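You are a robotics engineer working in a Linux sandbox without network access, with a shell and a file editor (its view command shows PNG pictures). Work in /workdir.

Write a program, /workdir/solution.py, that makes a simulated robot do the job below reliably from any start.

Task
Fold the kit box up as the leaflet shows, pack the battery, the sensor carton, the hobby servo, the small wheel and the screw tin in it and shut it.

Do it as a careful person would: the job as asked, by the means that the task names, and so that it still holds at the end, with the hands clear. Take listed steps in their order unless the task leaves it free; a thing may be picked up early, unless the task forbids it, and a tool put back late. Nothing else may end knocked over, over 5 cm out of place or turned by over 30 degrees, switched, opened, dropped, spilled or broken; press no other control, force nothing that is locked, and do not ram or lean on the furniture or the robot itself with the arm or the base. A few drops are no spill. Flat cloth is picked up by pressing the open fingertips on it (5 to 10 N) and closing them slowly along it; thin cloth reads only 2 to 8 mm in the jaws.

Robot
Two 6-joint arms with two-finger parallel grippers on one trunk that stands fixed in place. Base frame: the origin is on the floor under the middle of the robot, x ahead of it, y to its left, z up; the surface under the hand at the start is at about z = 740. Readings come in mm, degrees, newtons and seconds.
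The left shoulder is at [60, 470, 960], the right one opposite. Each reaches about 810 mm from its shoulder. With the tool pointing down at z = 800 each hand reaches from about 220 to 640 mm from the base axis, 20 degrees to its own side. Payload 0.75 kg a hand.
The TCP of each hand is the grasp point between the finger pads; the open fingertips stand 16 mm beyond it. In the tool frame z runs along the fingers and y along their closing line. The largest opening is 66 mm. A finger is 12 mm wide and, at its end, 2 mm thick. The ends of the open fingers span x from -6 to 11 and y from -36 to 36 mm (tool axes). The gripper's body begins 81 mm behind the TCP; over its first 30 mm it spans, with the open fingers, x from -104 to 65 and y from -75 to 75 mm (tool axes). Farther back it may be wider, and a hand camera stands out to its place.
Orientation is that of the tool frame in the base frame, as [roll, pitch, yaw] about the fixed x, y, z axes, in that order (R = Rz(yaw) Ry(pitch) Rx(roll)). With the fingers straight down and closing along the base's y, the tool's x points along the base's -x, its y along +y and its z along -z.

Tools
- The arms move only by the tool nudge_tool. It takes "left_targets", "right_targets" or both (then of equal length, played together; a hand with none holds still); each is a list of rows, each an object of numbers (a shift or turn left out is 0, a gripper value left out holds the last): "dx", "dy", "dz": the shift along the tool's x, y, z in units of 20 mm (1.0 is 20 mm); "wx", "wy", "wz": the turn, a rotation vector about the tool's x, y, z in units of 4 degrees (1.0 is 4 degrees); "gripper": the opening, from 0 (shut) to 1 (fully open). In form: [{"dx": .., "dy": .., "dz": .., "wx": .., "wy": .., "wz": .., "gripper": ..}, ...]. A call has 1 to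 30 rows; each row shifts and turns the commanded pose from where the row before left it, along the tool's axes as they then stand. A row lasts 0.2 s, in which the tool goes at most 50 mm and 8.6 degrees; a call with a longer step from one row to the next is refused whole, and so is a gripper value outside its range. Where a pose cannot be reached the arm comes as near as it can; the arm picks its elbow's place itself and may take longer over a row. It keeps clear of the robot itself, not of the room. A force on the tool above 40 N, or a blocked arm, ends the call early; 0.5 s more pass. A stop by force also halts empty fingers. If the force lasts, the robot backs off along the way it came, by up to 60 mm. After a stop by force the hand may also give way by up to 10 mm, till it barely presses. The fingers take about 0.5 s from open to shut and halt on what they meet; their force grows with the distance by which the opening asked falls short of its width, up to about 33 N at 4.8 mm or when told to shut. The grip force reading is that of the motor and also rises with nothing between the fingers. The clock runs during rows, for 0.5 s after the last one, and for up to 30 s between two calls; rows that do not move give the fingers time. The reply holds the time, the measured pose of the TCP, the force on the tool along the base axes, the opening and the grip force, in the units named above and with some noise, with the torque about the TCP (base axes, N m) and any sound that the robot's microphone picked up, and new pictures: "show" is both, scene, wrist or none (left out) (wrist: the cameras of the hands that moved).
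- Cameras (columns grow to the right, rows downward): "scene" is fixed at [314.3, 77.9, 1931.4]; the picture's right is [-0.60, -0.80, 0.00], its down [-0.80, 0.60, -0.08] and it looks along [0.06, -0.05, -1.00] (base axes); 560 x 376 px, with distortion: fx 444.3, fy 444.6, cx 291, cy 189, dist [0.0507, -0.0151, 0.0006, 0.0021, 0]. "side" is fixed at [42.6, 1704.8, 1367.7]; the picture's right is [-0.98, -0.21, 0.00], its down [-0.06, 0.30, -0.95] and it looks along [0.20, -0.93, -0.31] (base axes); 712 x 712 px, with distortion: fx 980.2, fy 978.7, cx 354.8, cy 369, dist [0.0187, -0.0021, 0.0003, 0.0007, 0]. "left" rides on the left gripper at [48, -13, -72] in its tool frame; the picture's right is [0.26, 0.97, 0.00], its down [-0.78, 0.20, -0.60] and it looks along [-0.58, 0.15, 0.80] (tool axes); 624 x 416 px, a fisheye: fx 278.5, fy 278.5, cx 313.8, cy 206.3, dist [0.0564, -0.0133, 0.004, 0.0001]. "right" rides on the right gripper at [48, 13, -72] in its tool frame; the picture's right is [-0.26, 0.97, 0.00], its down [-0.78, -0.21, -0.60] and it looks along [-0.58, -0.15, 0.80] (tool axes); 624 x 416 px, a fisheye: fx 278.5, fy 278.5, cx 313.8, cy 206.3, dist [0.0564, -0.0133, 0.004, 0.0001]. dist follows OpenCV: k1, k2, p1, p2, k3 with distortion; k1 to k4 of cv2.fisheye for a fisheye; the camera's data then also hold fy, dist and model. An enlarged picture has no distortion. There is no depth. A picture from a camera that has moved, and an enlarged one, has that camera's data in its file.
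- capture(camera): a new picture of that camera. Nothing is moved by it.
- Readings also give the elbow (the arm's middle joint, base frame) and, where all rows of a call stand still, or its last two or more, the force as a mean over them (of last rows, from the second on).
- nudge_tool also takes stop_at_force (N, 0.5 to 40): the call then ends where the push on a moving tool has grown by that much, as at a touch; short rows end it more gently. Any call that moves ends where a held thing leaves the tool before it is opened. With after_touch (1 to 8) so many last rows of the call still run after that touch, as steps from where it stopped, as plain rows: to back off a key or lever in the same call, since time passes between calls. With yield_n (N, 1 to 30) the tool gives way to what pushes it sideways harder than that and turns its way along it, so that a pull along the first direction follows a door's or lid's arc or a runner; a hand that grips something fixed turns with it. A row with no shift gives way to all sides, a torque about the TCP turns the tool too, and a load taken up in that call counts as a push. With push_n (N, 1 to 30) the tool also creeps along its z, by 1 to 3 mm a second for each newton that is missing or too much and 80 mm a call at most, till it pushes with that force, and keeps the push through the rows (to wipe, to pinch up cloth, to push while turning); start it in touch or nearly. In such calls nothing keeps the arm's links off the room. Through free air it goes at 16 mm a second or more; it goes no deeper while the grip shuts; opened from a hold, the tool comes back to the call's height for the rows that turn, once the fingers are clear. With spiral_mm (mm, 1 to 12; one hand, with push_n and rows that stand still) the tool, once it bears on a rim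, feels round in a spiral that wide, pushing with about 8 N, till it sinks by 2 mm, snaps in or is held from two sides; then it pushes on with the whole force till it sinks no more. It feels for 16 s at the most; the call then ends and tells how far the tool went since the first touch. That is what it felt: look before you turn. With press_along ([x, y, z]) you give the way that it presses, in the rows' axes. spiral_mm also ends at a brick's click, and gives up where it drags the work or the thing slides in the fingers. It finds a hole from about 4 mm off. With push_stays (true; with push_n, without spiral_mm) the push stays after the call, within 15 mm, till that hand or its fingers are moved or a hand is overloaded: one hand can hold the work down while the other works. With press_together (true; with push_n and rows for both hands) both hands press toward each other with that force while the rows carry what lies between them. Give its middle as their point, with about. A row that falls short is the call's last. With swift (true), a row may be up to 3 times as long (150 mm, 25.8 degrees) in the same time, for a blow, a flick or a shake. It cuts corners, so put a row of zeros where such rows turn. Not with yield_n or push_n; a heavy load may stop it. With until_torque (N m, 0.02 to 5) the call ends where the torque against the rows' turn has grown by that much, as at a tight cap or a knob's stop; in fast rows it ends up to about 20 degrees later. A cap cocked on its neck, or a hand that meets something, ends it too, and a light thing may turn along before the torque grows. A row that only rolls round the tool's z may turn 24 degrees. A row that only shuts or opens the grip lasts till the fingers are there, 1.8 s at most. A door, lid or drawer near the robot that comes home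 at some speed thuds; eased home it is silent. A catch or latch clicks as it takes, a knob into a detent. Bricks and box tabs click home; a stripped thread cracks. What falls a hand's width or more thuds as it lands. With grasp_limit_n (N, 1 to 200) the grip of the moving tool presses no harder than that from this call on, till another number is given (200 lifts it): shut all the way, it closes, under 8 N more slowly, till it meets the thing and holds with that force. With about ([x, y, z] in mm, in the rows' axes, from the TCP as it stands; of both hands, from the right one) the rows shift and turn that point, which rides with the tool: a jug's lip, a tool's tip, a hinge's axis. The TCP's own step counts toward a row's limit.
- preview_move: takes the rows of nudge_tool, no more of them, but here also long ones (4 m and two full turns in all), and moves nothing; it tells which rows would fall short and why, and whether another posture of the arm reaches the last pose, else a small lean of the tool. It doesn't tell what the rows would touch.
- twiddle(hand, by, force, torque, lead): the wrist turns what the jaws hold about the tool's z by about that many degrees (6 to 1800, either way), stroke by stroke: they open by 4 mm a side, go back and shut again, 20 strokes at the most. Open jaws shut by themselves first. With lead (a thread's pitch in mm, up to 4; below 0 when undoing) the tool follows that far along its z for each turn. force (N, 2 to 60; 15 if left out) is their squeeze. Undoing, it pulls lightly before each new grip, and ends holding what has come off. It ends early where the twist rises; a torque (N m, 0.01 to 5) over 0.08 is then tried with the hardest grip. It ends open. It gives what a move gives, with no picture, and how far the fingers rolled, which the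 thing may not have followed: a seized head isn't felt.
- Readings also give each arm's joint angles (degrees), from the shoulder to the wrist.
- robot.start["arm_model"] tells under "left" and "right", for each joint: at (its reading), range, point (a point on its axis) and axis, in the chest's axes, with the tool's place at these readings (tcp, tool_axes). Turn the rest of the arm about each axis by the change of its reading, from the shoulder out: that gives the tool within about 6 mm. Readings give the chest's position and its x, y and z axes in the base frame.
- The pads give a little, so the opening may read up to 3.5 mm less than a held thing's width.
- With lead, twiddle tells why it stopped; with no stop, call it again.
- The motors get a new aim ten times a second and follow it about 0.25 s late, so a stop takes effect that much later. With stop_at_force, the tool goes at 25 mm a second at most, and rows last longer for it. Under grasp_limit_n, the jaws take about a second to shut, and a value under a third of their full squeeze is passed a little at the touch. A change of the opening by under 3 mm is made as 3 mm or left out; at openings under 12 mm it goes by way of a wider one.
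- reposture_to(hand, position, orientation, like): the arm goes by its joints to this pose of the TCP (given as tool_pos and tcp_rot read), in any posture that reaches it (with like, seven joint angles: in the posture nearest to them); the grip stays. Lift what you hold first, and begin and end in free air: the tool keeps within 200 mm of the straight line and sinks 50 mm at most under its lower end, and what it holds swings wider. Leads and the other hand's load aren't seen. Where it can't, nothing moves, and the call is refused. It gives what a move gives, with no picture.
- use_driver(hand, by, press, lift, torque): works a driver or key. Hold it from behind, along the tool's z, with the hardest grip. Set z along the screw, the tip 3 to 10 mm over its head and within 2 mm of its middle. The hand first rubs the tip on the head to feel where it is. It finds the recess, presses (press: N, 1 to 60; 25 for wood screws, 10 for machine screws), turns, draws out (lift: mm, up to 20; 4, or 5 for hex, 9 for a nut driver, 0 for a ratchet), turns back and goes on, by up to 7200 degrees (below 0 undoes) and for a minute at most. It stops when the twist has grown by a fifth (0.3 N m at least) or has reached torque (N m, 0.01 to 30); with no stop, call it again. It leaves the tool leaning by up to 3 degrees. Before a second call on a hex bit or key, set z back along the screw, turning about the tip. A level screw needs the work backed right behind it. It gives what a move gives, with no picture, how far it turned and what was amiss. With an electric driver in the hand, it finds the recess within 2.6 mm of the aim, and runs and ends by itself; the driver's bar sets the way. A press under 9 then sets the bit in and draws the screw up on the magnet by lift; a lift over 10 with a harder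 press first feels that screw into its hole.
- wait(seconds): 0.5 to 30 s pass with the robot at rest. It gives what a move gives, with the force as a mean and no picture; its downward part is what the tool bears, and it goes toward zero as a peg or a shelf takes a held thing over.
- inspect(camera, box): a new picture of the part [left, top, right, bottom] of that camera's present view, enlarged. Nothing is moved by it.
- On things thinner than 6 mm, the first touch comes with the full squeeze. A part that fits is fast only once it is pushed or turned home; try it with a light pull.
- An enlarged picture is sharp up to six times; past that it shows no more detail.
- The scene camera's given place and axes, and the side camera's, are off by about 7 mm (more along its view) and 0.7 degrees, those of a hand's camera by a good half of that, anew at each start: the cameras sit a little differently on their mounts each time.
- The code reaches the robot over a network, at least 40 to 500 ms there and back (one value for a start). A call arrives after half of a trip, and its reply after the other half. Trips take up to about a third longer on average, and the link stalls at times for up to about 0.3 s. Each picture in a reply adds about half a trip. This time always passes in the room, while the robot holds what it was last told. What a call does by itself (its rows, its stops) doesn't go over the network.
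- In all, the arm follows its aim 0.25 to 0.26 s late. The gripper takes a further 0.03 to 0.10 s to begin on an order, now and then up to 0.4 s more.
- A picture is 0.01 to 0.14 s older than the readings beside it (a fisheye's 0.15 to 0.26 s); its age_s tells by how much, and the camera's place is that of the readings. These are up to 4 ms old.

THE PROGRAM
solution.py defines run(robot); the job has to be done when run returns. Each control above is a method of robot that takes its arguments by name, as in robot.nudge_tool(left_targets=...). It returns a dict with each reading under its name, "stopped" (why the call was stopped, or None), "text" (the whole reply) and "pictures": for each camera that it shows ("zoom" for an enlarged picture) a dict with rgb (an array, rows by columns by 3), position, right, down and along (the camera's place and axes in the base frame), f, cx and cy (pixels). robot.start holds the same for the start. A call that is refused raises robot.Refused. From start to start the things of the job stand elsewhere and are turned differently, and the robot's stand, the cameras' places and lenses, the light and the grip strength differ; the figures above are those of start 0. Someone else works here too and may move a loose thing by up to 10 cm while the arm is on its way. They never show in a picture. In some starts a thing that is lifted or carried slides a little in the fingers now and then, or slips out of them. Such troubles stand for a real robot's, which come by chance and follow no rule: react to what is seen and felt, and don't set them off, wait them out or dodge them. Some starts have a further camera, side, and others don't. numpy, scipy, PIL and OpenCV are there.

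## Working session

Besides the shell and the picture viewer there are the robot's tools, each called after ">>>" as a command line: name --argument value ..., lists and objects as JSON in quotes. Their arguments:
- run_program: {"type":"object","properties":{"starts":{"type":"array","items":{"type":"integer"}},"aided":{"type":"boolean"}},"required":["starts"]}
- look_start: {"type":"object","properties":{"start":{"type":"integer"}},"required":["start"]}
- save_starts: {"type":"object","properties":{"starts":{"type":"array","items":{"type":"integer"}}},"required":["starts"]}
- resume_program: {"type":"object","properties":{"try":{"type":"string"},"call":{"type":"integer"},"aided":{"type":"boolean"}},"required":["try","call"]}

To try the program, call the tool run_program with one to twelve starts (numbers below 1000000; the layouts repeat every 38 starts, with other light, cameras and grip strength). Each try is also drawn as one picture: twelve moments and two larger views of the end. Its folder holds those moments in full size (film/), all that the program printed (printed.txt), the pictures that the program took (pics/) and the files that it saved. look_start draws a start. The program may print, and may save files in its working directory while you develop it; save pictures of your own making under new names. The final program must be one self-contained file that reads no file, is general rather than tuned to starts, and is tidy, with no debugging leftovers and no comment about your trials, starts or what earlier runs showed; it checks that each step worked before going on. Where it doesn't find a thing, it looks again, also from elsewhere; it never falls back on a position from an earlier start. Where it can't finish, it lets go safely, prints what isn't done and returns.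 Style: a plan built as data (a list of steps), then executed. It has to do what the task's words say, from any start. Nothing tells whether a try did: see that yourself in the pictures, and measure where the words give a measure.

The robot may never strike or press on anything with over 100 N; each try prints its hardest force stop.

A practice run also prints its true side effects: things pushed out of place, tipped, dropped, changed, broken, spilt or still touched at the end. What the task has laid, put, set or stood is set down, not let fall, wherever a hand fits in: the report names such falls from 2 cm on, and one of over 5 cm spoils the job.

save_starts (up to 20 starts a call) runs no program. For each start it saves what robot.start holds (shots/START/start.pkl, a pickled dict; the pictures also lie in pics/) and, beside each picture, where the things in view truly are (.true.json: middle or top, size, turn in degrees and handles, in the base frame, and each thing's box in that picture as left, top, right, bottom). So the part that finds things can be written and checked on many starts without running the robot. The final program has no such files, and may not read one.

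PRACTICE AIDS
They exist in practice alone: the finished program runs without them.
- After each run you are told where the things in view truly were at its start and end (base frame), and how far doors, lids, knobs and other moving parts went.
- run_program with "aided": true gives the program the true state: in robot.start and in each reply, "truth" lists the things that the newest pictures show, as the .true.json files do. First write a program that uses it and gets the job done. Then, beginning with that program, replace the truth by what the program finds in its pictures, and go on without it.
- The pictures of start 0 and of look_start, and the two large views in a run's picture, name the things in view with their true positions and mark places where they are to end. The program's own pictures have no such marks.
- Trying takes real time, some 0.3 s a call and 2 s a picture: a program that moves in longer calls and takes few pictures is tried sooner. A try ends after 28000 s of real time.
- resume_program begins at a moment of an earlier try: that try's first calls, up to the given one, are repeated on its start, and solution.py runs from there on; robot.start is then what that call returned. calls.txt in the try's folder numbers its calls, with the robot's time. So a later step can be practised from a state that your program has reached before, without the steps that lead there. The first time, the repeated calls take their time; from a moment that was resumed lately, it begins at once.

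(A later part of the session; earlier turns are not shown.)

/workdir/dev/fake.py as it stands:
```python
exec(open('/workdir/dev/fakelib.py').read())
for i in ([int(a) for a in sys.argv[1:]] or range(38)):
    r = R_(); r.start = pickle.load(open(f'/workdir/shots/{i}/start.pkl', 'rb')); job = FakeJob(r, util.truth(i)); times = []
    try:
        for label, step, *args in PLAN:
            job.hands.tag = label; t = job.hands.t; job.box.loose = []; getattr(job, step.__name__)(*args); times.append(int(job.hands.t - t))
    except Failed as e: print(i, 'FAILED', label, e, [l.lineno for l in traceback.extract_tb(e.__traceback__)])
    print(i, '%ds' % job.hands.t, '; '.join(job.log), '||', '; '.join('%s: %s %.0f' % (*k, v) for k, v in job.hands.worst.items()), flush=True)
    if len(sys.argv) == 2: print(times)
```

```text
truly, at the start (base frame, mm): kit box middle [407.0, 153.0, 741.0], turned -166.0 degrees; battery middle [252.0, 477.0, 749.0], turned -61.0 degrees; kit box inside top [407.0, 152.0, 743.0], turned -166.0 degrees; sensor carton middle [481.0, 454.0, 750.0], turned 81.0 degrees; hobby servo middle [307.0, 605.0, 750.0], turned -71.0 degrees; small wheel middle [272.0, -225.0, 750.0], turned -156.0 degrees; screw tin middle [451.0, -281.0, 750.0], turned 73.0 degrees; kit box inner wall middle [363.0, 331.0, 741.0], turned to -0.0 degrees (shut 90.0, open 0.0); kit box wall top middle [370.0, 302.0, 741.0], turned to -0.0 degrees (shut 90.0, open 0.0); kit box front wall middle [377.0, 273.0, 741.0], turned to -0.0 degrees (shut 90.0, open 0.0); kit box left front ear middle [492.0, 301.0, 741.0], turned to -0.0 degrees (shut 90.0, open 0.0); kit box right front ear middle [263.0, 244.0, 741.0], turned to -0.0 degrees (shut 90.0, open 0.0); kit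 box left side middle [522.0, 182.0, 741.0], turned to 0.0 degrees (shut 90.0, open 0.0); kit box right side middle [292.0, 125.0, 741.0], turned to 0.0 degrees (shut 90.0, open 0.0); kit box lid flap middle [492.0, -191.0, 741.0], turned to 0.0 degrees (shut 90.0, open 0.0)
truly, at the end (base frame, mm): kit box middle [409.0, 31.0, 741.0], turned -178.0 degrees; battery middle [380.0, 26.0, 752.0], turned 1.0 degrees; kit box inside top [409.0, 30.0, 743.0], turned -178.0 degrees; sensor carton middle [444.0, 77.0, 753.0], turned -89.0 degrees; hobby servo middle [369.0, 80.0, 753.0], turned -178.0 degrees; small wheel middle [440.0, -20.0, 753.0], turned -113.0 degrees; screw tin middle [370.0, -20.0, 753.0], turned 149.0 degrees; parts bin middle [700.0, 570.0, 802.0], turned -94.0 degrees; kit box right lid wing middle [329.0, -173.0, 840.0], turned to 95.9 degrees (shut 90.0, open 0.0); leaflet middle [685.0, 162.0, 873.0], turned -77.0 degrees; kit box lid flap middle [416.0, -243.0, 905.0], turned to 65.8 degrees (shut 90.0, open 0.0); kit box lid middle [414.0, -182.0, 822.0], turned to 22.0 degrees (shut 90.0, open 0.0); kit box left front ear middle [468.0, 126.0, 767.0], turned to 89.6 degrees (shut 90.0, open 0.0); kit box wall top middle [406.0, 125.0, 795.0], turned to 83.2 degrees (shut 90.0, open 0.0); kit box front wall middle [406.0, 128.0, 768.0], turned to 89.5 degrees (shut 90.0, open 0.0); kit box right back ear middle [349.0, -63.0, 768.0], turned to 91.5 degrees (shut 90.0, open 0.0)
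truly, parts that move: kit box inner wall turns from 90 (shut) to 0 (open) degrees: -0 at the start, -0 to 100.3 on the way, 96 at the end; kit box wall top turns from 90 (shut) to 0 (open) degrees: -0 at the start, -0.1 to 96.3 on the way, 83.2 at the end; kit box front wall turns from 90 (shut) to 0 (open) degrees: -0 at the start, -0.1 to 90.5 on the way, 89.5 at the end; kit box left front ear turns from 90 (shut) to 0 (open) degrees: -0 at the start, -75.5 to 150.2 on the way, 89.6 at the end; kit box right front ear turns from 90 (shut) to 0 (open) degrees: -0 at the start, -73.2 to 151.6 on the way, 89.6 at the end; kit box left side turns from 90 (shut) to 0 (open) degrees: 0 at the start, 0 to 160.1 on the way, 91.3 at the end; kit box right side turns from 90 (shut) to 0 (open) degrees: 0 at the start, 0 to 159.4 on the way, 90.6 at the end; kit box lid flap turns from 90 (shut) to 0 (open) degrees: 0 at the start, 0 to 117.9 on the way, 65.8 at the end
Trouble trying to pack the hobby servo: the hobby servo is not properly in the fingers
Trouble trying to shut the lid: stopped in row 15 (right hand): the force on the tool passed its limit at 40 N (the readings are from after the stop); the commanded pose is now the measured one
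Trouble trying to shut the lid: the box is not where it was
Trouble trying to shut the lid: the box is not where it was
Trouble trying to shut the lid: the box is not where it was

start 45: the program ran to its end; ended at 1090 s after 302 calls; force stops 0; side effects: none; picture: runs/076_start45/film.png
truly, at the start (base frame, mm): kit box middle [349.0, 122.0, 741.0], turned 161.0 degrees; battery middle [258.0, 368.0, 749.0], turned 19.0 degrees; kit box inside top [348.0, 121.0, 743.0], turned 161.0 degrees; sensor carton middle [585.0, 357.0, 750.0], turned 173.0 degrees; hobby servo middle [459.0, 443.0, 750.0], turned -152.0 degrees; small wheel middle [549.0, -320.0, 750.0], turned 83.0 degrees; screw tin middle [580.0, -233.0, 750.0], turned 5.0 degrees; kit box back wall middle [310.0, 5.0, 741.0], turned to -0.0 degrees (shut 90.0, open 0.0); kit box left back ear middle [422.0, -32.0, 741.0], turned to 0.0 degrees (shut 90.0, open 0.0); kit box lid middle [272.0, -106.0, 741.0], turned to 0.0 degrees (shut 90.0, open 0.0); kit box left lid wing middle [373.0, -144.0, 741.0], turned to 0.0 degrees (shut 90.0, open 0.0); kit box right front ear middle [276.0, 276.0, 741.0], turned to -0.0 degrees (shut 90.0, open 0.0); kit box inner wall middle [407.0, 295.0, 741.0], turned to -0.0 degrees (shut 90.0, open 0.0); kit box wall top middle [398.0, 267.0, 741.0], turned to -0.0 degrees (shut 90.0, open 0.0); kit box front wall middle [388.0, 239.0, 741.0], turned to -0.0 degrees (shut 90.0, open 0.0); kit box right back ear middle [198.0, 44.0, 741.0], turned to 0.0 degrees (shut 90.0, open 0.0)
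truly, at the end (base frame, mm): kit box middle [385.0, 13.0, 741.0], turned 180.0 degrees; battery middle [359.0, 3.0, 752.0], turned -1.0 degrees; kit box inside top [385.0, 11.0, 743.0], turned 180.0 degrees; sensor carton middle [425.0, 49.0, 753.0], turned 89.0 degrees; hobby servo middle [351.0, 57.0, 753.0], turned -179.0 degrees; small wheel middle [417.0, -37.0, 753.0], turned 155.0 degrees; screw tin middle [347.0, -43.0, 753.0], turned 100.0 degrees; kit box wall top middle [385.0, 106.0, 794.0], turned to 93.6 degrees (shut 90.0, open 0.0); kit box front wall middle [385.0, 110.0, 768.0], turned to 89.5 degrees (shut 90.0, open 0.0); kit box inner wall middle [385.0, 102.0, 768.0], turned to 85.6 degrees (shut 90.0, open 0.0); kit box lid flap middle [385.0, 98.0, 766.0], turned to 85.6 degrees (shut 90.0, open 0.0); kit box left front ear middle [447.0, 106.0, 767.0], turned to 89.6 degrees (shut 90.0, open 0.0); kit box right front ear middle [324.0, 106.0, 767.0], turned to 89.6 degrees (shut 90.0, open 0.0); kit box lid middle [385.0, 6.0, 791.0], turned to 94.2 degrees (shut 90.0, open 0.0); kit box left lid wing middle [468.0, 8.0, 771.0], turned to 100.9 degrees (shut 90.0, open 0.0); kit box left side middle [476.0, 12.0, 768.0], turned to 91.0 degrees (shut 90.0, open 0.0)
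truly, parts that move: kit box back wall turns from 90 (shut) to 0 (open) degrees: -0 at the start, -0.3 to 90.5 on the way, 87.8 at the end; kit box left back ear turns from 90 (shut) to 0 (open) degrees: 0 at the start, -74.5 to 156.1 on the way, 89.9 at the end; kit box lid turns from 90 (shut) to 0 (open) degrees: 0 at the start, -0.2 to 94.2 on the way, 94.2 at the end; kit box left lid wing turns from 90 (shut) to 0 (open) degrees: 0 at the start, 0 to 172 on the way, 100.9 at the end; kit box right front ear turns from 90 (shut) to 0 (open) degrees: -0 at the start, -73.1 to 150.9 on the way, 89.6 at the end; kit box inner wall turns from 90 (shut) to 0 (open) degrees: -0 at the start, -0 to 110.2 on the way, 85.6 at the end; kit box wall top turns from 90 (shut) to 0 (open) degrees: -0 at the start, -0.1 to 96.3 on the way, 93.6 at the end; kit box front wall turns from 90 (shut) to 0 (open) degrees: -0 at the start, -0.2 to 90.5 on the way, 89.5 at the end

start 8: the program ran to its end; ended at 992 s after 301 calls; force stops 0; side effects: none; picture: runs/076_start8/film.png
truly, at the start (base frame, mm): kit box middle [391.0, 44.0, 741.0], turned 177.0 degrees; battery middle [597.0, 263.0, 749.0], turned 139.0 degrees; kit box inside top [391.0, 43.0, 743.0], turned 177.0 degrees; sensor carton middle [495.0, 368.0, 750.0], turned -112.0 degrees; hobby servo middle [348.0, 368.0, 750.0], turned 155.0 degrees; small wheel middle [443.0, -421.0, 750.0], turned -113.0 degrees; screw tin middle [580.0, -333.0, 750.0], turned -153.0 degrees; kit box back wall middle [384.0, -79.0, 741.0], turned to -0.0 degrees (shut 90.0, open 0.0); kit box right back ear middle [267.0, -72.0, 741.0], turned to 0.0 degrees (shut 90.0, open 0.0); kit box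 lid middle [378.0, -197.0, 741.0], turned to 0.0 degrees (shut 90.0, open 0.0); kit box right lid wing middle [270.0, -195.0, 741.0], turned to 0.0 degrees (shut 90.0, open 0.0); kit box right side middle [273.0, 50.0, 741.0], turned to 0.0 degrees (shut 90.0, open 0.0); kit box left back ear middle [502.0, -84.0, 741.0], turned to 0.0 degrees (shut 90.0, open 0.0); kit box right front ear middle [279.0, 173.0, 741.0], turned to -0.0 degrees (shut 90.0, open 0.0); kit box front wall middle [397.0, 167.0, 741.0], turned to -0.0 degrees (shut 90.0, open 0.0); kit box wall top middle [399.0, 197.0, 741.0], turned to -0.0 degrees (shut 90.0, open 0.0)
truly, at the end (base frame, mm): kit box middle [414.0, 22.0, 741.0], turned 178.0 degrees; battery middle [382.0, 17.0, 752.0], turned 178.0 degrees; kit box inside top [414.0, 21.0, 743.0], turned 178.0 degrees; sensor carton middle [447.0, 63.0, 753.0], turned -92.0 degrees; hobby servo middle [374.0, 71.0, 753.0], turned -1.0 degrees; small wheel middle [439.0, -27.0, 753.0], turned -32.0 degrees; screw tin middle [374.0, -36.0, 753.0], turned -80.0 degrees; kit box wall top middle [417.0, 116.0, 795.0], turned to 81.2 degrees (shut 90.0, open 0.0); kit box front wall middle [417.0, 119.0, 768.0], turned to 89.5 degrees (shut 90.0, open 0.0); kit box inner wall middle [417.0, 112.0, 769.0], turned to 97.9 degrees (shut 90.0, open 0.0); kit box right front ear middle [298.0, 133.0, 766.0], turned to -62.9 degrees (shut 90.0, open 0.0); kit box left front ear middle [479.0, 114.0, 767.0], turned to 89.6 degrees (shut 90.0, open 0.0); kit box right side middle [321.0, 25.0, 768.0], turned to 85.4 degrees (shut 90.0, open 0.0); kit box left side middle [505.0, 20.0, 768.0], turned to 91.1 degrees (shut 90.0, open 0.0); kit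 box right lid wing middle [327.0, -104.0, 876.0], turned to 99.1 degrees (shut 90.0, open 0.0); kit box right back ear middle [347.0, -69.0, 770.0], turned to 89.6 degrees (shut 90.0, open 0.0)
truly, parts that move: kit box back wall turns from 90 (shut) to 0 (open) degrees: -0 at the start, -0.2 to 90.5 on the way, 72 at the end; kit box right back ear turns from 90 (shut) to 0 (open) degrees: 0 at the start, -72 to 152.9 on the way, 89.6 at the end; kit box lid turns from 90 (shut) to 0 (open) degrees: 0 at the start, -2.7 to 65.9 on the way, 35.3 at the end; kit box right lid wing turns from 90 (shut) to 0 (open) degrees: 0 at the start, 0 to 167.6 on the way, 99.1 at the end; kit box right side turns from 90 (shut) to 0 (open) degrees: 0 at the start, 0 to 159 on the way, 85.4 at the end; kit box left back ear turns from 90 (shut) to 0 (open) degrees: 0 at the start, -74.3 to 150.6 on the way, 87.9 at the end; kit box right front ear turns from 90 (shut) to 0 (open) degrees: -0 at the start, -72.1 to -0 on the way, -62.9 at the end; kit box front wall turns from 90 (shut) to 0 (open) degrees: -0 at the start, -0.1 to 90.5 on the way, 89.5 at the end
Trouble trying to pack the sensor carton: the sensor carton is no longer where it was
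Trouble trying to pack the sensor carton: stopped in row 9 (left hand): the held thing left the tool; the commanded pose is now the measured one
Trouble trying to shut the lid: the box is not where it was
Trouble trying to shut the lid: the box is not where it was
Trouble trying to shut the lid: the box is not where it was
Trouble trying to shut the lid: the box is not where it was

start 47: the program ran to its end; ended at 1023 s after 281 calls; force stops 0; side effects: none; picture: runs/076_start47/film.png
truly, at the start (base frame, mm): kit box middle [416.0, 80.0, 741.0], turned -166.0 degrees; battery middle [313.0, 374.0, 749.0], turned 152.0 degrees; kit box inside top [417.0, 78.0, 743.0], turned -166.0 degrees; sensor carton middle [431.0, 493.0, 750.0], turned 56.0 degrees; hobby servo middle [337.0, 461.0, 750.0], turned 13.0 degrees; small wheel middle [352.0, -392.0, 750.0], turned 137.0 degrees; screw tin middle [471.0, -357.0, 750.0], turned -153.0 degrees; kit box back wall middle [445.0, -40.0, 741.0], turned to -0.0 degrees (shut 90.0, open 0.0); kit box right back ear middle [330.0, -67.0, 741.0], turned to 0.0 degrees (shut 90.0, open 0.0); kit box right lid wing middle [369.0, -183.0, 741.0], turned to 0.0 degrees (shut 90.0, open 0.0); kit box lid middle [473.0, -155.0, 741.0], turned to 0.0 degrees (shut 90.0, open 0.0); kit box inner wall middle [374.0, 257.0, 741.0], turned to -0.0 degrees (shut 90.0, open 0.0); kit box wall top middle [381.0, 229.0, 741.0], turned to -0.0 degrees (shut 90.0, open 0.0); kit box front wall middle [388.0, 200.0, 741.0], turned to -0.0 degrees (shut 90.0, open 0.0); kit box right side middle [302.0, 52.0, 741.0], turned to 0.0 degrees (shut 90.0, open 0.0); kit box left back ear middle [560.0, -12.0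, 741.0], turned to 0.0 degrees (shut 90.0, open 0.0)
truly, at the end (base frame, mm): kit box middle [396.0, 12.0, 741.0], turned -180.0 degrees; battery middle [367.0, 7.0, 752.0], turned -179.0 degrees; kit box inside top [396.0, 10.0, 743.0], turned -180.0 degrees; sensor carton middle [432.0, 55.0, 753.0], turned -90.0 degrees; hobby servo middle [359.0, 58.0, 753.0], turned 1.0 degrees; small wheel middle [426.0, -39.0, 753.0], turned 152.0 degrees; screw tin middle [359.0, -45.0, 753.0], turned 4.0 degrees; kit box wall top middle [396.0, 105.0, 795.0], turned to 82.2 degrees (shut 90.0, open 0.0); kit box front wall middle [396.0, 108.0, 768.0], turned to 89.5 degrees (shut 90.0, open 0.0); kit box inner wall middle [396.0, 101.0, 769.0], turned to 97.0 degrees (shut 90.0, open 0.0); kit box lid flap middle [396.0, 97.0, 766.0], turned to 85.6 degrees (shut 90.0, open 0.0); kit box right front ear middle [334.0, 105.0, 767.0], turned to 89.6 degrees (shut 90.0, open 0.0); kit box left front ear middle [457.0, 105.0, 767.0], turned to 89.6 degrees (shut 90.0, open 0.0); kit box lid middle [396.0, 5.0, 791.0], turned to 94.3 degrees (shut 90.0, open 0.0); kit box right side middle [305.0, 11.0, 768.0], turned to 91.2 degrees (shut 90.0, open 0.0); kit box right lid wing middle [310.0, 7.0, 770.0], turned to 93.5 degrees (shut 90.0, open 0.0)
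truly, parts that move: kit box back wall turns from 90 (shut) to 0 (open) degrees: -0 at the start, -0.3 to 90.5 on the way, 87.8 at the end; kit box right back ear turns from 90 (shut) to 0 (open) degrees: 0 at the start, -73.5 to 159.3 on the way, 90 at the end; kit box right lid wing turns from 90 (shut) to 0 (open) degrees: 0 at the start, 0 to 160.1 on the way, 93.5 at the end; kit box lid turns from 90 (shut) to 0 (open) degrees: 0 at the start, -2.7 to 94.3 on the way, 94.3 at the end; kit box inner wall turns from 90 (shut) to 0 (open) degrees: -0 at the start, -0 to 100 on the way, 97 at the end; kit box wall top turns from 90 (shut) to 0 (open) degrees: -0 at the start, -1 to 96.4 on the way, 82.2 at the end; kit box front wall turns from 90 (shut) to 0 (open) degrees: -0 at the start, -0.1 to 90.5 on the way, 89.5 at the end; kit box right side turns from 90 (shut) to 0 (open) degrees: 0 at the start, 0 to 159.5 on the way, 91.2 at the end
Trouble trying to pack the screw tin: stopped in row 11 (right hand): the held thing left the tool; the commanded pose is now the measured one
Trouble trying to pack the screw tin: stopped in row 5 (right hand): the held thing left the tool; the commanded pose is now the measured one

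start 10: the program ran to its end; ended at 902 s after 270 calls; force stops 0; side effects: none; picture: runs/076_start10/film.png
truly, at the start (base frame, mm): kit box middle [367.0, 125.0, 741.0], turned -168.0 degrees; battery middle [425.0, 408.0, 749.0], turned -116.0 degrees; kit box inside top [367.0, 124.0, 743.0], turned -168.0 degrees; sensor carton middle [520.0, 355.0, 750.0], turned -51.0 degrees; hobby servo middle [290.0, 399.0, 750.0], turned -78.0 degrees; small wheel middle [289.0, -426.0, 750.0], turned 121.0 degrees; screw tin middle [299.0, -337.0, 750.0], turned -102.0 degrees; kit box back wall middle [392.0, 5.0, 741.0], turned to -0.0 degrees (shut 90.0, open 0.0); kit box right back ear middle [277.0, -19.0, 741.0], turned to 0.0 degrees (shut 90.0, open 0.0); kit box lid middle [416.0, -111.0, 741.0], turned to 0.0 degrees (shut 90.0, open 0.0); kit box right lid wing middle [311.0, -136.0, 741.0], turned to 0.0 degrees (shut 90.0, open 0.0); kit box front wall middle [342.0, 246.0, 741.0], turned to -0.0 degrees (shut 90.0, open 0.0); kit box wall top middle [336.0, 275.0, 741.0], turned to -0.0 degrees (shut 90.0, open 0.0); kit box inner wall middle [330.0, 304.0, 741.0], turned to -0.0 degrees (shut 90.0, open 0.0); kit box right front ear middle [227.0, 221.0, 741.0], turned to -0.0 degrees (shut 90.0, open 0.0); kit box left front ear middle [458.0, 269.0, 741.0], turned to -0.0 degrees (shut 90.0, open 0.0)
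truly, at the end (base frame, mm): kit box middle [392.0, 14.0, 741.0], turned -179.0 degrees; battery middle [367.0, 6.0, 752.0], turned -179.0 degrees; kit box inside top [392.0, 12.0, 743.0], turned -179.0 degrees; sensor carton middle [432.0, 54.0, 753.0], turned 90.0 degrees; hobby servo middle [358.0, 60.0, 753.0], turned 180.0 degrees; small wheel middle [424.0, -35.0, 753.0], turned -158.0 degrees; screw tin middle [355.0, -45.0, 753.0], turned -89.0 degrees; kit box wall top middle [391.0, 107.0, 794.0], turned to 93.9 degrees (shut 90.0, open 0.0); kit box front wall middle [391.0, 110.0, 768.0], turned to 89.5 degrees (shut 90.0, open 0.0); kit box inner wall middle [391.0, 103.0, 768.0], turned to 85.3 degrees (shut 90.0, open 0.0); kit box lid flap middle [391.0, 99.0, 766.0], turned to 85.5 degrees (shut 90.0, open 0.0); kit box left front ear middle [453.0, 108.0, 768.0], turned to 89.6 degrees (shut 90.0, open 0.0); kit box right front ear middle [329.0, 106.0, 768.0], turned to 89.6 degrees (shut 90.0, open 0.0); kit box lid middle [392.0, 6.0, 791.0], turned to 94.3 degrees (shut 90.0, open 0.0); kit box left side middle [483.0, 15.0, 768.0], turned to 90.6 degrees (shut 90.0, open 0.0); kit box left lid wing middle [477.0, 10.0, 770.0], turned to 95.1 degrees (shut 90.0, open 0.0)
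truly, parts that move: kit box back wall turns from 90 (shut) to 0 (open) degrees: -0 at the start, -0.4 to 90.5 on the way, 87.8 at the end; kit box right back ear turns from 90 (shut) to 0 (open) degrees: 0 at the start, -72.5 to 157.5 on the way, 89.5 at the end; kit box lid turns from 90 (shut) to 0 (open) degrees: 0 at the start, -2.2 to 94.3 on the way, 94.3 at the end; kit box right lid wing turns from 90 (shut) to 0 (open) degrees: 0 at the start, 0 to 161.2 on the way, 94.4 at the end; kit box front wall turns from 90 (shut) to 0 (open) degrees: -0 at the start, -0.1 to 90.5 on the way, 89.5 at the end; kit box wall top turns from 90 (shut) to 0 (open) degrees: -0 at the start, -0.9 to 95.8 on the way, 93.9 at the end; kit box inner wall turns from 90 (shut) to 0 (open) degrees: -0 at the start, -0 to 100 on the way, 85.3 at the end; kit box right front ear turns from 90 (shut) to 0 (open) degrees: -0 at the start, -72.6 to 152.5 on the way, 89.6 at the end

start 49: the program ran to its end; ended at 850 s after 265 calls; force stops 0; side effects: none; picture: runs/076_start49/film.png
truly, at the start (base frame, mm): kit box middle [385.0, 176.0, 741.0], turned 178.0 degrees; battery middle [512.0, 483.0, 749.0], turned 173.0 degrees; kit box inside top [385.0, 174.0, 743.0], turned 178.0 degrees; sensor carton middle [362.0, 506.0, 750.0], turned 83.0 degrees; hobby servo middle [224.0, 496.0, 750.0], turned 60.0 degrees; small wheel middle [270.0, -242.0, 750.0], turned 129.0 degrees; screw tin middle [439.0, -257.0, 750.0], turned 158.0 degrees; kit box right back ear middle [263.0, 57.0, 741.0], turned to 0.0 degrees (shut 90.0, open 0.0); kit box right lid wing middle [269.0, -65.0, 741.0], turned to 0.0 degrees (shut 90.0, open 0.0); kit box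 back wall middle [381.0, 53.0, 741.0], turned to -0.0 degrees (shut 90.0, open 0.0); kit box lid middle [377.0, -65.0, 741.0], turned to 0.0 degrees (shut 90.0, open 0.0); kit box right side middle [267.0, 180.0, 741.0], turned to 0.0 degrees (shut 90.0, open 0.0); kit box lid flap middle [373.0, -178.0, 741.0], turned to 0.0 degrees (shut 90.0, open 0.0); kit box left lid wing middle [485.0, -72.0, 741.0], turned to 0.0 degrees (shut 90.0, open 0.0); kit box left back ear middle [499.0, 50.0, 741.0], turned to 0.0 degrees (shut 90.0, open 0.0); kit box inner wall middle [391.0, 358.0, 741.0], turned to -0.0 degrees (shut 90.0, open 0.0)
truly, at the end (base frame, mm): kit box middle [406.0, 31.0, 741.0], turned 179.0 degrees; battery middle [374.0, 27.0, 752.0], turned 179.0 degrees; kit box inside top [406.0, 29.0, 743.0], turned 179.0 degrees; sensor carton middle [442.0, 74.0, 753.0], turned -91.0 degrees; hobby servo middle [224.0, 496.0, 750.0], turned 60.0 degrees; small wheel middle [322.0, -378.0, 750.0], turned 129.0 degrees; screw tin middle [441.0, -377.0, 750.0], turned 158.0 degrees; kit box lid flap middle [400.0, -310.0, 762.0], turned to 66.4 degrees (shut 90.0, open 0.0); kit box left lid wing middle [484.0, -215.0, 762.0], turned to 101.4 degrees (shut 90.0, open 0.0); kit box lid middle [402.0, -210.0, 742.0], turned to -0.0 degrees (shut 90.0, open 0.0); kit box right lid wing middle [317.0, -212.0, 762.0], turned to 96.1 degrees (shut 90.0, open 0.0); kit box back wall middle [404.0, -92.0, 742.0], turned to 0.0 degrees (shut 90.0, open 0.0); kit box left back ear middle [466.0, -65.0, 767.0], turned to 85.6 degrees (shut 90.0, open 0.0); kit box right back ear middle [342.0, -61.0, 767.0], turned to 89.5 degrees (shut 90.0, open 0.0); kit box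 left side middle [496.0, 30.0, 768.0], turned to 91.3 degrees (shut 90.0, open 0.0); kit box right side middle [315.0, 33.0, 768.0], turned to 91.1 degrees (shut 90.0, open 0.0)
truly, parts that move: kit box right back ear turns from 90 (shut) to 0 (open) degrees: 0 at the start, -71.7 to 154.5 on the way, 89.5 at the end; kit box right lid wing turns from 90 (shut) to 0 (open) degrees: 0 at the start, 0 to 163.2 on the way, 96.1 at the end; kit box back wall turns from 90 (shut) to 0 (open) degrees: -0 at the start, -0.6 to 0.3 on the way, 0 at the end; kit box lid turns from 90 (shut) to 0 (open) degrees: 0 at the start, -0.3 to 1 on the way, -0 at the end; kit box right side turns from 90 (shut) to 0 (open) degrees: 0 at the start, 0 to 158.9 on the way, 91.1 at the end; kit box lid flap turns from 90 (shut) to 0 (open) degrees: 0 at the start, 0 to 115.6 on the way, 66.4 at the end; kit box left lid wing turns from 90 (shut) to 0 (open) degrees: 0 at the start, 0 to 171.6 on the way, 101.4 at the end; kit box left back ear turns from 90 (shut) to 0 (open) degrees: 0 at the start, -74.8 to 149.2 on the way, 85.6 at the end
Trouble trying to pack the battery: stopped in row 6 (left hand): the held thing left the tool; the commanded pose is now the measured one
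Trouble trying to pack the hobby servo: a hand fell short of its way
Trouble trying to pack the hobby servo: a hand fell short of its way
Trouble trying to pack the hobby servo: a hand fell short of its way
Trouble trying to pack the hobby servo: a hand fell short of its way

start 12: the program ran to its end; ended at 1114 s after 335 calls; force stops 1, the hardest at 40 N; side effects: none; picture: runs/076_start12/film.png
truly, at the start (base frame, mm): kit box middle [378.0, 51.0, 741.0], turned 166.0 degrees; battery middle [474.0, 414.0, 749.0], turned -39.0 degrees; kit box inside top [378.0, 50.0, 743.0], turned 166.0 degrees; sensor carton middle [383.0, 353.0, 750.0], turned -129.0 degrees; hobby servo middle [237.0, 262.0, 750.0], turned -115.0 degrees; small wheel middle [294.0, -408.0, 750.0], turned -84.0 degrees; screw tin middle [537.0, -496.0, 750.0], turned -31.0 degrees; kit box lid middle [320.0, -183.0, 741.0], turned to 0.0 degrees (shut 90.0, open 0.0); kit box back wall middle [348.0, -68.0, 741.0], turned to -0.0 degrees (shut 90.0, open 0.0); kit box wall top middle [415.0, 200.0, 741.0], turned to -0.0 degrees (shut 90.0, open 0.0); kit box right front ear middle [294.0, 199.0, 741.0], turned to -0.0 degrees (shut 90.0, open 0.0); kit box inner wall middle [423.0, 229.0, 741.0], turned to -0.0 degrees (shut 90.0, open 0.0); kit box front wall middle [408.0, 171.0, 741.0], turned to -0.0 degrees (shut 90.0, open 0.0); kit box right lid wing middle [214.0, -160.0, 741.0], turned to 0.0 degrees (shut 90.0, open 0.0); kit box left lid wing middle [424.0, -212.0, 741.0], turned to 0.0 degrees (shut 90.0, open 0.0); kit box right back ear middle [234.0, -39.0, 741.0], turned to 0.0 degrees (shut 90.0, open 0.0)
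truly, at the end (base frame, mm): kit box middle [393.0, 24.0, 741.0], turned 180.0 degrees; battery middle [361.0, 21.0, 752.0], turned -1.0 degrees; kit box inside top [393.0, 23.0, 743.0], turned 180.0 degrees; sensor carton middle [428.0, 68.0, 753.0], turned 90.0 degrees; hobby servo middle [353.0, 73.0, 753.0], turned 180.0 degrees; small wheel middle [424.0, -26.0, 753.0], turned -9.0 degrees; screw tin middle [357.0, -35.0, 753.0], turned 61.0 degrees; kit box wall top middle [393.0, 118.0, 795.0], turned to 82.7 degrees (shut 90.0, open 0.0); kit box front wall middle [393.0, 121.0, 768.0], turned to 89.5 degrees (shut 90.0, open 0.0); kit box inner wall middle [393.0, 114.0, 769.0], turned to 96.4 degrees (shut 90.0, open 0.0); kit box lid flap middle [393.0, 110.0, 766.0], turned to 85.6 degrees (shut 90.0, open 0.0); kit box right front ear middle [331.0, 118.0, 767.0], turned to 89.6 degrees (shut 90.0, open 0.0); kit box left front ear middle [455.0, 118.0, 768.0], turned to 89.6 degrees (shut 90.0, open 0.0); kit box lid middle [393.0, 17.0, 791.0], turned to 94.3 degrees (shut 90.0, open 0.0); kit box right side middle [302.0, 25.0, 768.0], turned to 91.1 degrees (shut 90.0, open 0.0); kit box right lid wing middle [307.0, 20.0, 770.0], turned to 94.8 degrees (shut 90.0, open 0.0)
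truly, parts that move: kit box lid turns from 90 (shut) to 0 (open) degrees: 0 at the start, -2.5 to 94.3 on the way, 94.3 at the end; kit box back wall turns from 90 (shut) to 0 (open) degrees: -0 at the start, -0.4 to 90.5 on the way, 87.8 at the end; kit box wall top turns from 90 (shut) to 0 (open) degrees: -0 at the start, -1 to 95.5 on the way, 82.7 at the end; kit box right front ear turns from 90 (shut) to 0 (open) degrees: -0 at the start, -73.7 to 151.5 on the way, 89.6 at the end; kit box inner wall turns from 90 (shut) to 0 (open) degrees: -0 at the start, -0 to 99.8 on the way, 96.4 at the end; kit box front wall turns from 90 (shut) to 0 (open) degrees: -0 at the start, -0.2 to 90.5 on the way, 89.5 at the end; kit box right lid wing turns from 90 (shut) to 0 (open) degrees: 0 at the start, 0 to 162.8 on the way, 94.8 at the end; kit box left lid wing turns from 90 (shut) to 0 (open) degrees: 0 at the start, 0 to 170.6 on the way, 99.8 at the end
Trouble trying to fold up the near wing: stopped in row 4 (right hand): the force on the tool passed its limit at 40 N (the readings are from after the stop); the commanded pose is now the measured one
Trouble trying to pack the battery: stopped in row 15 (left hand): the held thing left the tool; the commanded pose is now the measured one
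Trouble trying to pack the sensor carton: stopped in row 15 (left hand): the held thing left the tool; the commanded pose is now the measured one

start 51: the program ran to its end; ended at 1018 s after 296 calls; force stops 0; side effects: none; picture: runs/076_start51/film.png
truly, at the start (base frame, mm): kit box middle [359.0, 54.0, 741.0], turned 164.0 degrees; battery middle [633.0, 260.0, 749.0], turned -89.0 degrees; kit box inside top [359.0, 52.0, 743.0], turned 164.0 degrees; sensor carton middle [437.0, 447.0, 750.0], turned 79.0 degrees; hobby servo middle [515.0, 286.0, 750.0], turned -164.0 degrees; small wheel middle [241.0, -423.0, 750.0], turned 177.0 degrees; screw tin middle [366.0, -459.0, 750.0], turned -85.0 degrees; kit box back wall middle [326.0, -65.0, 741.0], turned to -0.0 degrees (shut 90.0, open 0.0); kit box lid middle [294.0, -178.0, 741.0], turned to 0.0 degrees (shut 90.0, open 0.0); kit box left back ear middle [439.0, -96.0, 741.0], turned to 0.0 degrees (shut 90.0, open 0.0); kit box left lid wing middle [397.0, -211.0, 741.0], turned to 0.0 degrees (shut 90.0, open 0.0); kit box front wall middle [392.0, 173.0, 741.0], turned to -0.0 degrees (shut 90.0, open 0.0); kit box right front ear middle [279.0, 204.0, 741.0], turned to -0.0 degrees (shut 90.0, open 0.0); kit box right back ear middle [212.0, -32.0, 741.0], turned to 0.0 degrees (shut 90.0, open 0.0); kit box right lid wing middle [189.0, -152.0, 741.0], turned to 0.0 degrees (shut 90.0, open 0.0); kit box right side middle [245.0, 86.0, 741.0], turned to 0.0 degrees (shut 90.0, open 0.0)
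truly, at the end (base frame, mm): kit box middle [407.0, 21.0, 741.0], turned -178.0 degrees; battery middle [374.0, 16.0, 752.0], turned -178.0 degrees; kit box inside top [407.0, 19.0, 743.0], turned -178.0 degrees; sensor carton middle [438.0, 63.0, 753.0], turned -88.0 degrees; hobby servo middle [364.0, 68.0, 753.0], turned -177.0 degrees; small wheel middle [443.0, -30.0, 753.0], turned -80.0 degrees; screw tin middle [374.0, -39.0, 753.0], turned 5.0 degrees; kit box wall top middle [404.0, 115.0, 795.0], turned to 81.7 degrees (shut 90.0, open 0.0); kit box front wall middle [404.0, 118.0, 768.0], turned to 89.5 degrees (shut 90.0, open 0.0); kit box inner wall middle [404.0, 111.0, 769.0], turned to 97.5 degrees (shut 90.0, open 0.0); kit box lid flap middle [404.0, 106.0, 767.0], turned to 85.8 degrees (shut 90.0, open 0.0); kit box right front ear middle [342.0, 112.0, 767.0], turned to 89.6 degrees (shut 90.0, open 0.0); kit box left front ear middle [466.0, 117.0, 768.0], turned to 89.6 degrees (shut 90.0, open 0.0); kit box lid middle [407.0, 14.0, 792.0], turned to 94.0 degrees (shut 90.0, open 0.0); kit box right lid wing middle [322.0, 14.0, 771.0], turned to 94.7 degrees (shut 90.0, open 0.0); kit box right side middle [316.0, 18.0, 768.0], turned to 91.0 degrees (shut 90.0, open 0.0)
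truly, parts that move: kit box back wall turns from 90 (shut) to 0 (open) degrees: -0 at the start, -0.2 to 90.5 on the way, 87.8 at the end; kit box lid turns from 90 (shut) to 0 (open) degrees: 0 at the start, -2.7 to 94 on the way, 94 at the end; kit box left back ear turns from 90 (shut) to 0 (open) degrees: 0 at the start, -75.8 to 155.2 on the way, 89.5 at the end; kit box left lid wing turns from 90 (shut) to 0 (open) degrees: 0 at the start, 0 to 170.3 on the way, 99.5 at the end; kit box front wall turns from 90 (shut) to 0 (open) degrees: -0 at the start, -0.2 to 90.5 on the way, 89.5 at the end; kit box right front ear turns from 90 (shut) to 0 (open) degrees: -0 at the start, -69.8 to 155.1 on the way, 89.6 at the end; kit box right back ear turns from 90 (shut) to 0 (open) degrees: 0 at the start, -69.7 to 153 on the way, 89.5 at the end; kit box right lid wing turns from 90 (shut) to 0 (open) degrees: 0 at the start, 0 to 162.1 on the way, 94.7 at the end

start 14: the program ran to its end; ended at 1066 s after 301 calls; force stops 0; side effects: none; picture: runs/076_start14/film.png
truly, at the start (base frame, mm): kit box middle [380.0, -32.0, 741.0], turned -175.0 degrees; battery middle [428.0, 256.0, 749.0], turned -129.0 degrees; kit box inside top [380.0, -34.0, 743.0], turned -175.0 degrees; sensor carton middle [538.0, 208.0, 750.0], turned 71.0 degrees; hobby servo middle [287.0, 377.0, 750.0], turned 98.0 degrees; small wheel middle [315.0, -499.0, 750.0], turned 93.0 degrees; screw tin middle [432.0, -519.0, 750.0], turned 58.0 degrees; kit box right back ear middle [274.0, -165.0, 741.0], turned to 0.0 degrees (shut 90.0, open 0.0); kit box back wall middle [391.0, -155.0, 741.0], turned to -0.0 degrees (shut 90.0, open 0.0); kit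 box right side middle [262.0, -43.0, 741.0], turned to 0.0 degrees (shut 90.0, open 0.0); kit box right lid wing middle [295.0, -286.0, 741.0], turned to 0.0 degrees (shut 90.0, open 0.0); kit box right front ear middle [251.0, 79.0, 741.0], turned to -0.0 degrees (shut 90.0, open 0.0); kit box lid middle [402.0, -272.0, 741.0], turned to 0.0 degrees (shut 90.0, open 0.0); kit box wall top middle [365.0, 120.0, 741.0], turned to -0.0 degrees (shut 90.0, open 0.0); kit box front wall middle [368.0, 91.0, 741.0], turned to -0.0 degrees (shut 90.0, open 0.0); kit box inner wall middle [362.0, 150.0, 741.0], turned to -0.0 degrees (shut 90.0, open 0.0)
truly, at the end (base frame, mm): kit box middle [399.0, 10.0, 741.0], turned -180.0 degrees; battery middle [367.0, 8.0, 752.0], turned -180.0 degrees; kit box inside top [399.0, 8.0, 743.0], turned -180.0 degrees; sensor carton middle [435.0, 55.0, 753.0], turned -89.0 degrees; hobby servo middle [363.0, 61.0, 753.0], turned 1.0 degrees; small wheel middle [433.0, -42.0, 753.0], turned -169.0 degrees; screw tin middle [364.0, -50.0, 753.0], turned 155.0 degrees; kit box wall top middle [398.0, 103.0, 795.0], turned to 81.4 degrees (shut 90.0, open 0.0); kit box front wall middle [398.0, 107.0, 768.0], turned to 89.5 degrees (shut 90.0, open 0.0); kit box inner wall middle [398.0, 100.0, 769.0], turned to 97.8 degrees (shut 90.0, open 0.0); kit box lid flap middle [398.0, 95.0, 767.0], turned to 85.9 degrees (shut 90.0, open 0.0); kit box right front ear middle [336.0, 103.0, 768.0], turned to 89.6 degrees (shut 90.0, open 0.0); kit box left front ear middle [460.0, 104.0, 767.0], turned to 89.6 degrees (shut 90.0, open 0.0); kit box lid middle [399.0, 3.0, 792.0], turned to 93.9 degrees (shut 90.0, open 0.0); kit box left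 lid wing middle [482.0, 6.0, 771.0], turned to 99.8 degrees (shut 90.0, open 0.0); kit box right lid wing middle [313.0, 5.0, 771.0], turned to 94.4 degrees (shut 90.0, open 0.0)
truly, parts that move: kit box right back ear turns from 90 (shut) to 0 (open) degrees: 0 at the start, -71.4 to 156.6 on the way, 89.8 at the end; kit box back wall turns from 90 (shut) to 0 (open) degrees: -0 at the start, -0.2 to 90.5 on the way, 87.8 at the end; kit box right side turns from 90 (shut) to 0 (open) degrees: 0 at the start, 0 to 158.8 on the way, 90.5 at the end; kit box right lid wing turns from 90 (shut) to 0 (open) degrees: 0 at the start, 0 to 159.3 on the way, 94.4 at the end; kit box right front ear turns from 90 (shut) to 0 (open) degrees: -0 at the start, -71.5 to 150.2 on the way, 89.6 at the end; kit box lid turns from 90 (shut) to 0 (open) degrees: 0 at the start, -2.1 to 93.9 on the way, 93.9 at the end; kit box wall top turns from 90 (shut) to 0 (open) degrees: -0 at the start, -0.8 to 82.7 on the way, 81.4 at the end; kit box front wall turns from 90 (shut) to 0 (open) degrees: -0 at the start, -0.1 to 90.5 on the way, 89.5 at the end
```

```bash
cd /workdir; python3 dev/sum.py 076; V=1 python3 dev/fake.py 0 | grep shut | head -8 | cut -c1-200
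```

```text
076_start10 2@19: . . 1 16 95 3@42: . . 2 15 23 94 4@71: -41 92 5@77: -40 90 6@82: . . 7@87: 1/-1 1/9 44/15 8@100: 44/15 cc . 9@108: -40 87 10@116: -40 93 11@121: . . 0 13 21 96 12@146: 1 17 97 13@161: . 0 15 25 69 14@181: . . . 20@240: 2/-2 8/4 gap88:69(68) gap54:78(94) 102/77 DONE t=902
076_start12 1@13: rake rake 2@25: . . . 1 17 93 3@52: . . 2 15 23 95 4@80: -48(-41!) 92 5@88: . . -42 89 6@106: . . 7@111: 1/-3 1/8 44/15 8@124: 43/13 cc . 9@132: -40 89 10@140: . . -40 95 11@151: . <<155 stopped in row 4 (right hand): the force on the tool passed its limit at 40 N>> . . 1 14 23 96 12@185: . . 2 17 miss[-14  7  1] miss[-15 15 -4] 52 102 13@210: . . 2 18 67 14@229: . . 15@234: <<242 stopped in row 15 (left hand): the held thing left the tool; the commanded pose is now the measured one>> 16@256: <<264 stopped in row 15 (left hand): the held thing left the tool; the commanded pose is now the measured one>> 20@305: 2/-1 10/-4 gap93:68(67) gap54:78(94) 101/78 DONE t=1114
076_start14 2@26: . . 1 16 25 95 3@54: 2 14 22 94 4@74: . . -42 90 5@89: -41 89 6@94: . . 7@99: 1/-3 0/9 44/15 8@112: 44/15 cc . 9@128: -40 88 10@136: -40 93 11@141: . . -0 16 24 96 12@166: -1 18 miss[-12 13  1] miss[-12 17 -2] 56 100 13@187: . . 2 15 24 67 14@211: . . . 20@268: 1/1 5/6 gap106:64(64) gap92:68(68) miss[12 16 5] gap54:78(94) 102/78 DONE t=1065
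076_start4 2@12: . . 1 14 23 95 3@40: . . 3 16 24 95 4@69: -41 92 5@75: -41 90 6@80: . . 7@85: 0/-0 1/12 45/14 8@98: 46/14 cc . 9@106: -41 88 10@114: -40 94 11@119: . . 1 16 91 98 12@143: -0 14 24 93 100 13@166: . . 1 16 71 14@186: . . . 16@206: rake 20@246: 0/-0 3/8 gap86:69(69) gap55:78(94) 101/79 DONE t=956
076_start40 2@33: . . 1 12 21 95 3@62: 2 16 23 94 4@82: -42 89 5@88: -43 88 6@95: . . 7@100: 1/-1 miss[ 1  0 -18] <<106 stopped in row 5 (right hand): the force on the tool passed its limit at 40 N>> 1/10 44/15 8@120: 42/18 cc . 9@131: . . -42 90 10@142: -40 91 11@147: . . -0 16 25 98 12@171: -1 15 26 99 13@188: 2 15 24 66 14@207: . . 20@259: 0/0 9/-2 gap90:69(68) gap55:78(94) 101/78 DONE t=981
076_start43 2@12: . . 1 15 23 96 3@38: . . 2 15 23 95 4@67: -43 92 5@73: -43 90 6@78: . . 7@83: 1/-2 1/11 45/16 8@96: 44/16 cc . 9@107: -43 90 10@114: -42 90 11@120: . . 1 16 95 12@139: 0 16 miss[-12 10  0] miss[-12 17 -3] 49 100 13@159: . . 2 14 27(22!) 68 14@183: . . . 20@240: 2/-1 10/-4 gap100:65(65) miss[6 12 3] gap54:78(94) 101/78 DONE t=1032
076_start45 2@12: . . 1 2 16 95 3@40: . . 2 15 23 95 4@69: -40 90 5@75: . . -40 89 6@90: . . 7@95: 0/-0 1/12 46/15 8@108: 46/15 cc . 9@120: -41 90 10@127: . . -40 95 11@137: . . 0 14 23 97 12@161: . . . 2 17 miss[-12  5  0] miss[-17  7  1] miss[-18 16 -4] miss[-20 15  1] miss[-22 15  6] 63 103 13@192: . . 2 17 71 14@211: . . . 16@231: rake 20@272: 2/-2 11/-1 gap77:71(71) gap54:77(94) 101/79 DONE t=1090
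076_start47 2@19: . . 1 17 95 3@41: 2 15 23 95 4@61: -43 92 5@68: -42 89 6@73: . . 7@78: 0/-0 0/10 46/15 8@91: 46/16 cc . 9@99: -42 89 10@108: -41 94 11@113: . . 1 16 95 12@132: 0 16 miss[-12  7  2] miss[-16 11  2] miss[-15 19 -3] 56 102 13@152: . . 2 17 70 14@171: . . . 19@219: <<225 stopped in row 11 (right hand): the held thing left the tool; the commanded pose is now the measured one>> <<236 stopped in row 5 (right hand): the held thing left the tool; the commanded pose is now the measured one>> 20@251: 2/-2 6/6 gap85:69(69) gap55:77(94) 101/78 DONE t=1023
076_start49 2@26: . . 0 12 21 94 3@53: 2 15 22 94 4@73: -44 91 5@79: -41 93 6@84: . . 7@89: 3/-6 2/7 45/13 8@102: 45/14 cc . 9@110: -40 86 10@118: -40 91 11@123: . . 0 15 24 97 12@147: 1 16 miss[-10 14 -6] 46 102 13@167: . . 1 14 25 69 14@191: . . 15@196: rake <<208 stopped in row 6 (left hand): the held thing left the tool; the commanded pose is now the measured one>> 17@232: left hand out of reach, approached as far as the arm can: " <<236 a hand fell short of its way>> left hand out of reach, approached as far as the arm can: " <<245 a hand fell short of its way>> left hand out of reach, approached as far as the arm can: " <<254 a hand fell short of its way>> left hand out of reach, approached as far as the arm can: " <<263 a hand fell short of its way>> <<265 GAVE UP pack the hobby servo>>
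076_start51 2@13: . . 1 17 95 3@36: . . 2 14 23 94 4@65: -38 93 5@71: . . -42 88 6@86: . . 7@91: 0/-1 -0/11 45/15 8@104: 45/14 cc . 9@112: -42 90 10@120: . . -38 90 11@130: . . -0 16 96 12@149: . . 1 15 25 miss[-15 10 -1] miss[-14 17 -7] 47 102 13@180: . . 2 16 25 69 14@204: . . 15@209: rake 18@244: rake 20@266: 2/-2 11/-6 gap92:68(68) miss[8 12 6] gap54:78(94) 101/78 DONE t=1018
076_start6 2@26: . . 1 6 17 94 3@54: . . 3 15 22 95 4@82: -43 91 5@88: . . -42 89 6@105: . . 7@110: 1/-1 2/8 46/13 8@123: 46/13 cc . 9@131: -42 89 10@139: . . -40 92 11@149: . . 1 16 25 97 12@172: . . 2 3 18 miss[-9 14 -6] 44 102 13@201: . . 1 21(14!) 70 14@220: . . 15@225: rake rake rake rake 17@265: <<270 the hobby servo is not properly in the fingers>> 20@302: 1/-1 9/3 <<316 stopped in row 15 (right hand): the force on the tool passed its limit at 40 N>> ERR[245 247 11] SHARE0.08 <<324 the box is not where it was>> ERR[245 247 11] SHARE0.08 <<330 the box is not where it was>> ERR[246 247 11] SHARE0.08 <<336 the box is not where it was>> <<337 GAVE UP shut the lid>>
076_start8 2@12: 1 17 93 3@27: . . 3 16 24 95 4@55: 97(-40!) 5@57: -41 90 6@66: . . 7@70: 1/-3 1/10 43/12 8@83: 43/15 cc . 9@93: -40 86 10@102: -44 94 11@108: . . -1 8 20 101 12@133: 0 16 miss[-14 10  3] miss[-14 19 -4] miss[-16 19  1] miss[-18 19  6] 62 100 13@155: . . 2 15 28 69 14@179: . . 16@195: <<198 the sensor carton is no longer where it was>> <<215 stopped in row 9 (left hand): the held thing left the tool; the commanded pose is now the measured one>> 19@249: ERR[1 -6 0] 20@259: ERR[1 -8 0] SHARE0.31 <<261 the box is not where it was>> 0/1 10/-4 ERR[-1 -7 2] SHARE0.49 <<285 the box is not where it was>> ERR[-5 -4 -4] SHARE0.44 <<293 the box is not where it was>> ERR[-4 -3 -3] SHARE0.44 <<300 the box is not where it was>> <<301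 GAVE UP shut the lid>>
    shut the lid gap 12 ('l', array([   0, -130,  122]), array([ 0.5, -0.9, -0.1])) ('r', array([36, 56, 94]), array([-0.,  1., -0.]))
    shut the lid gap 0 ('l', array([   0, -123,  119]), array([ 0.6, -0.8, -0. ])) ('r', array([36, 56, 94]), array([-0.,  1., -0.]))
    shut the lid gap 0 ('l', array([   0, -118,  117]), array([ 0.8, -0.6,  0. ])) ('r', array([36, 56, 94]), array([-0.,  1., -0.]))
    shut the lid gap 0 ('l', array([   0, -115,  117]), array([ 0.9, -0.5,  0.1])) ('r', array([36, 56, 94]), array([-0.,  1., -0.]))
    shut the lid gap 0 ('l', array([   0, -112,  117]), array([ 1. , -0.3,  0.1])) ('r', array([36, 56, 94]), array([-0.,  1., -0.]))
    shut the lid gap 0 ('l', array([   0, -109,  117]), array([ 1. , -0.1,  0.2])) ('r', array([36, 56, 94]), array([-0.,  1., -0.]))
0 822s x 398 398 edge 220; S; S; S || fold up the far side: gap 13; fold down the inner wall: gap 10; fold up the far wing: gap 14; shut the lid: gap 0
```

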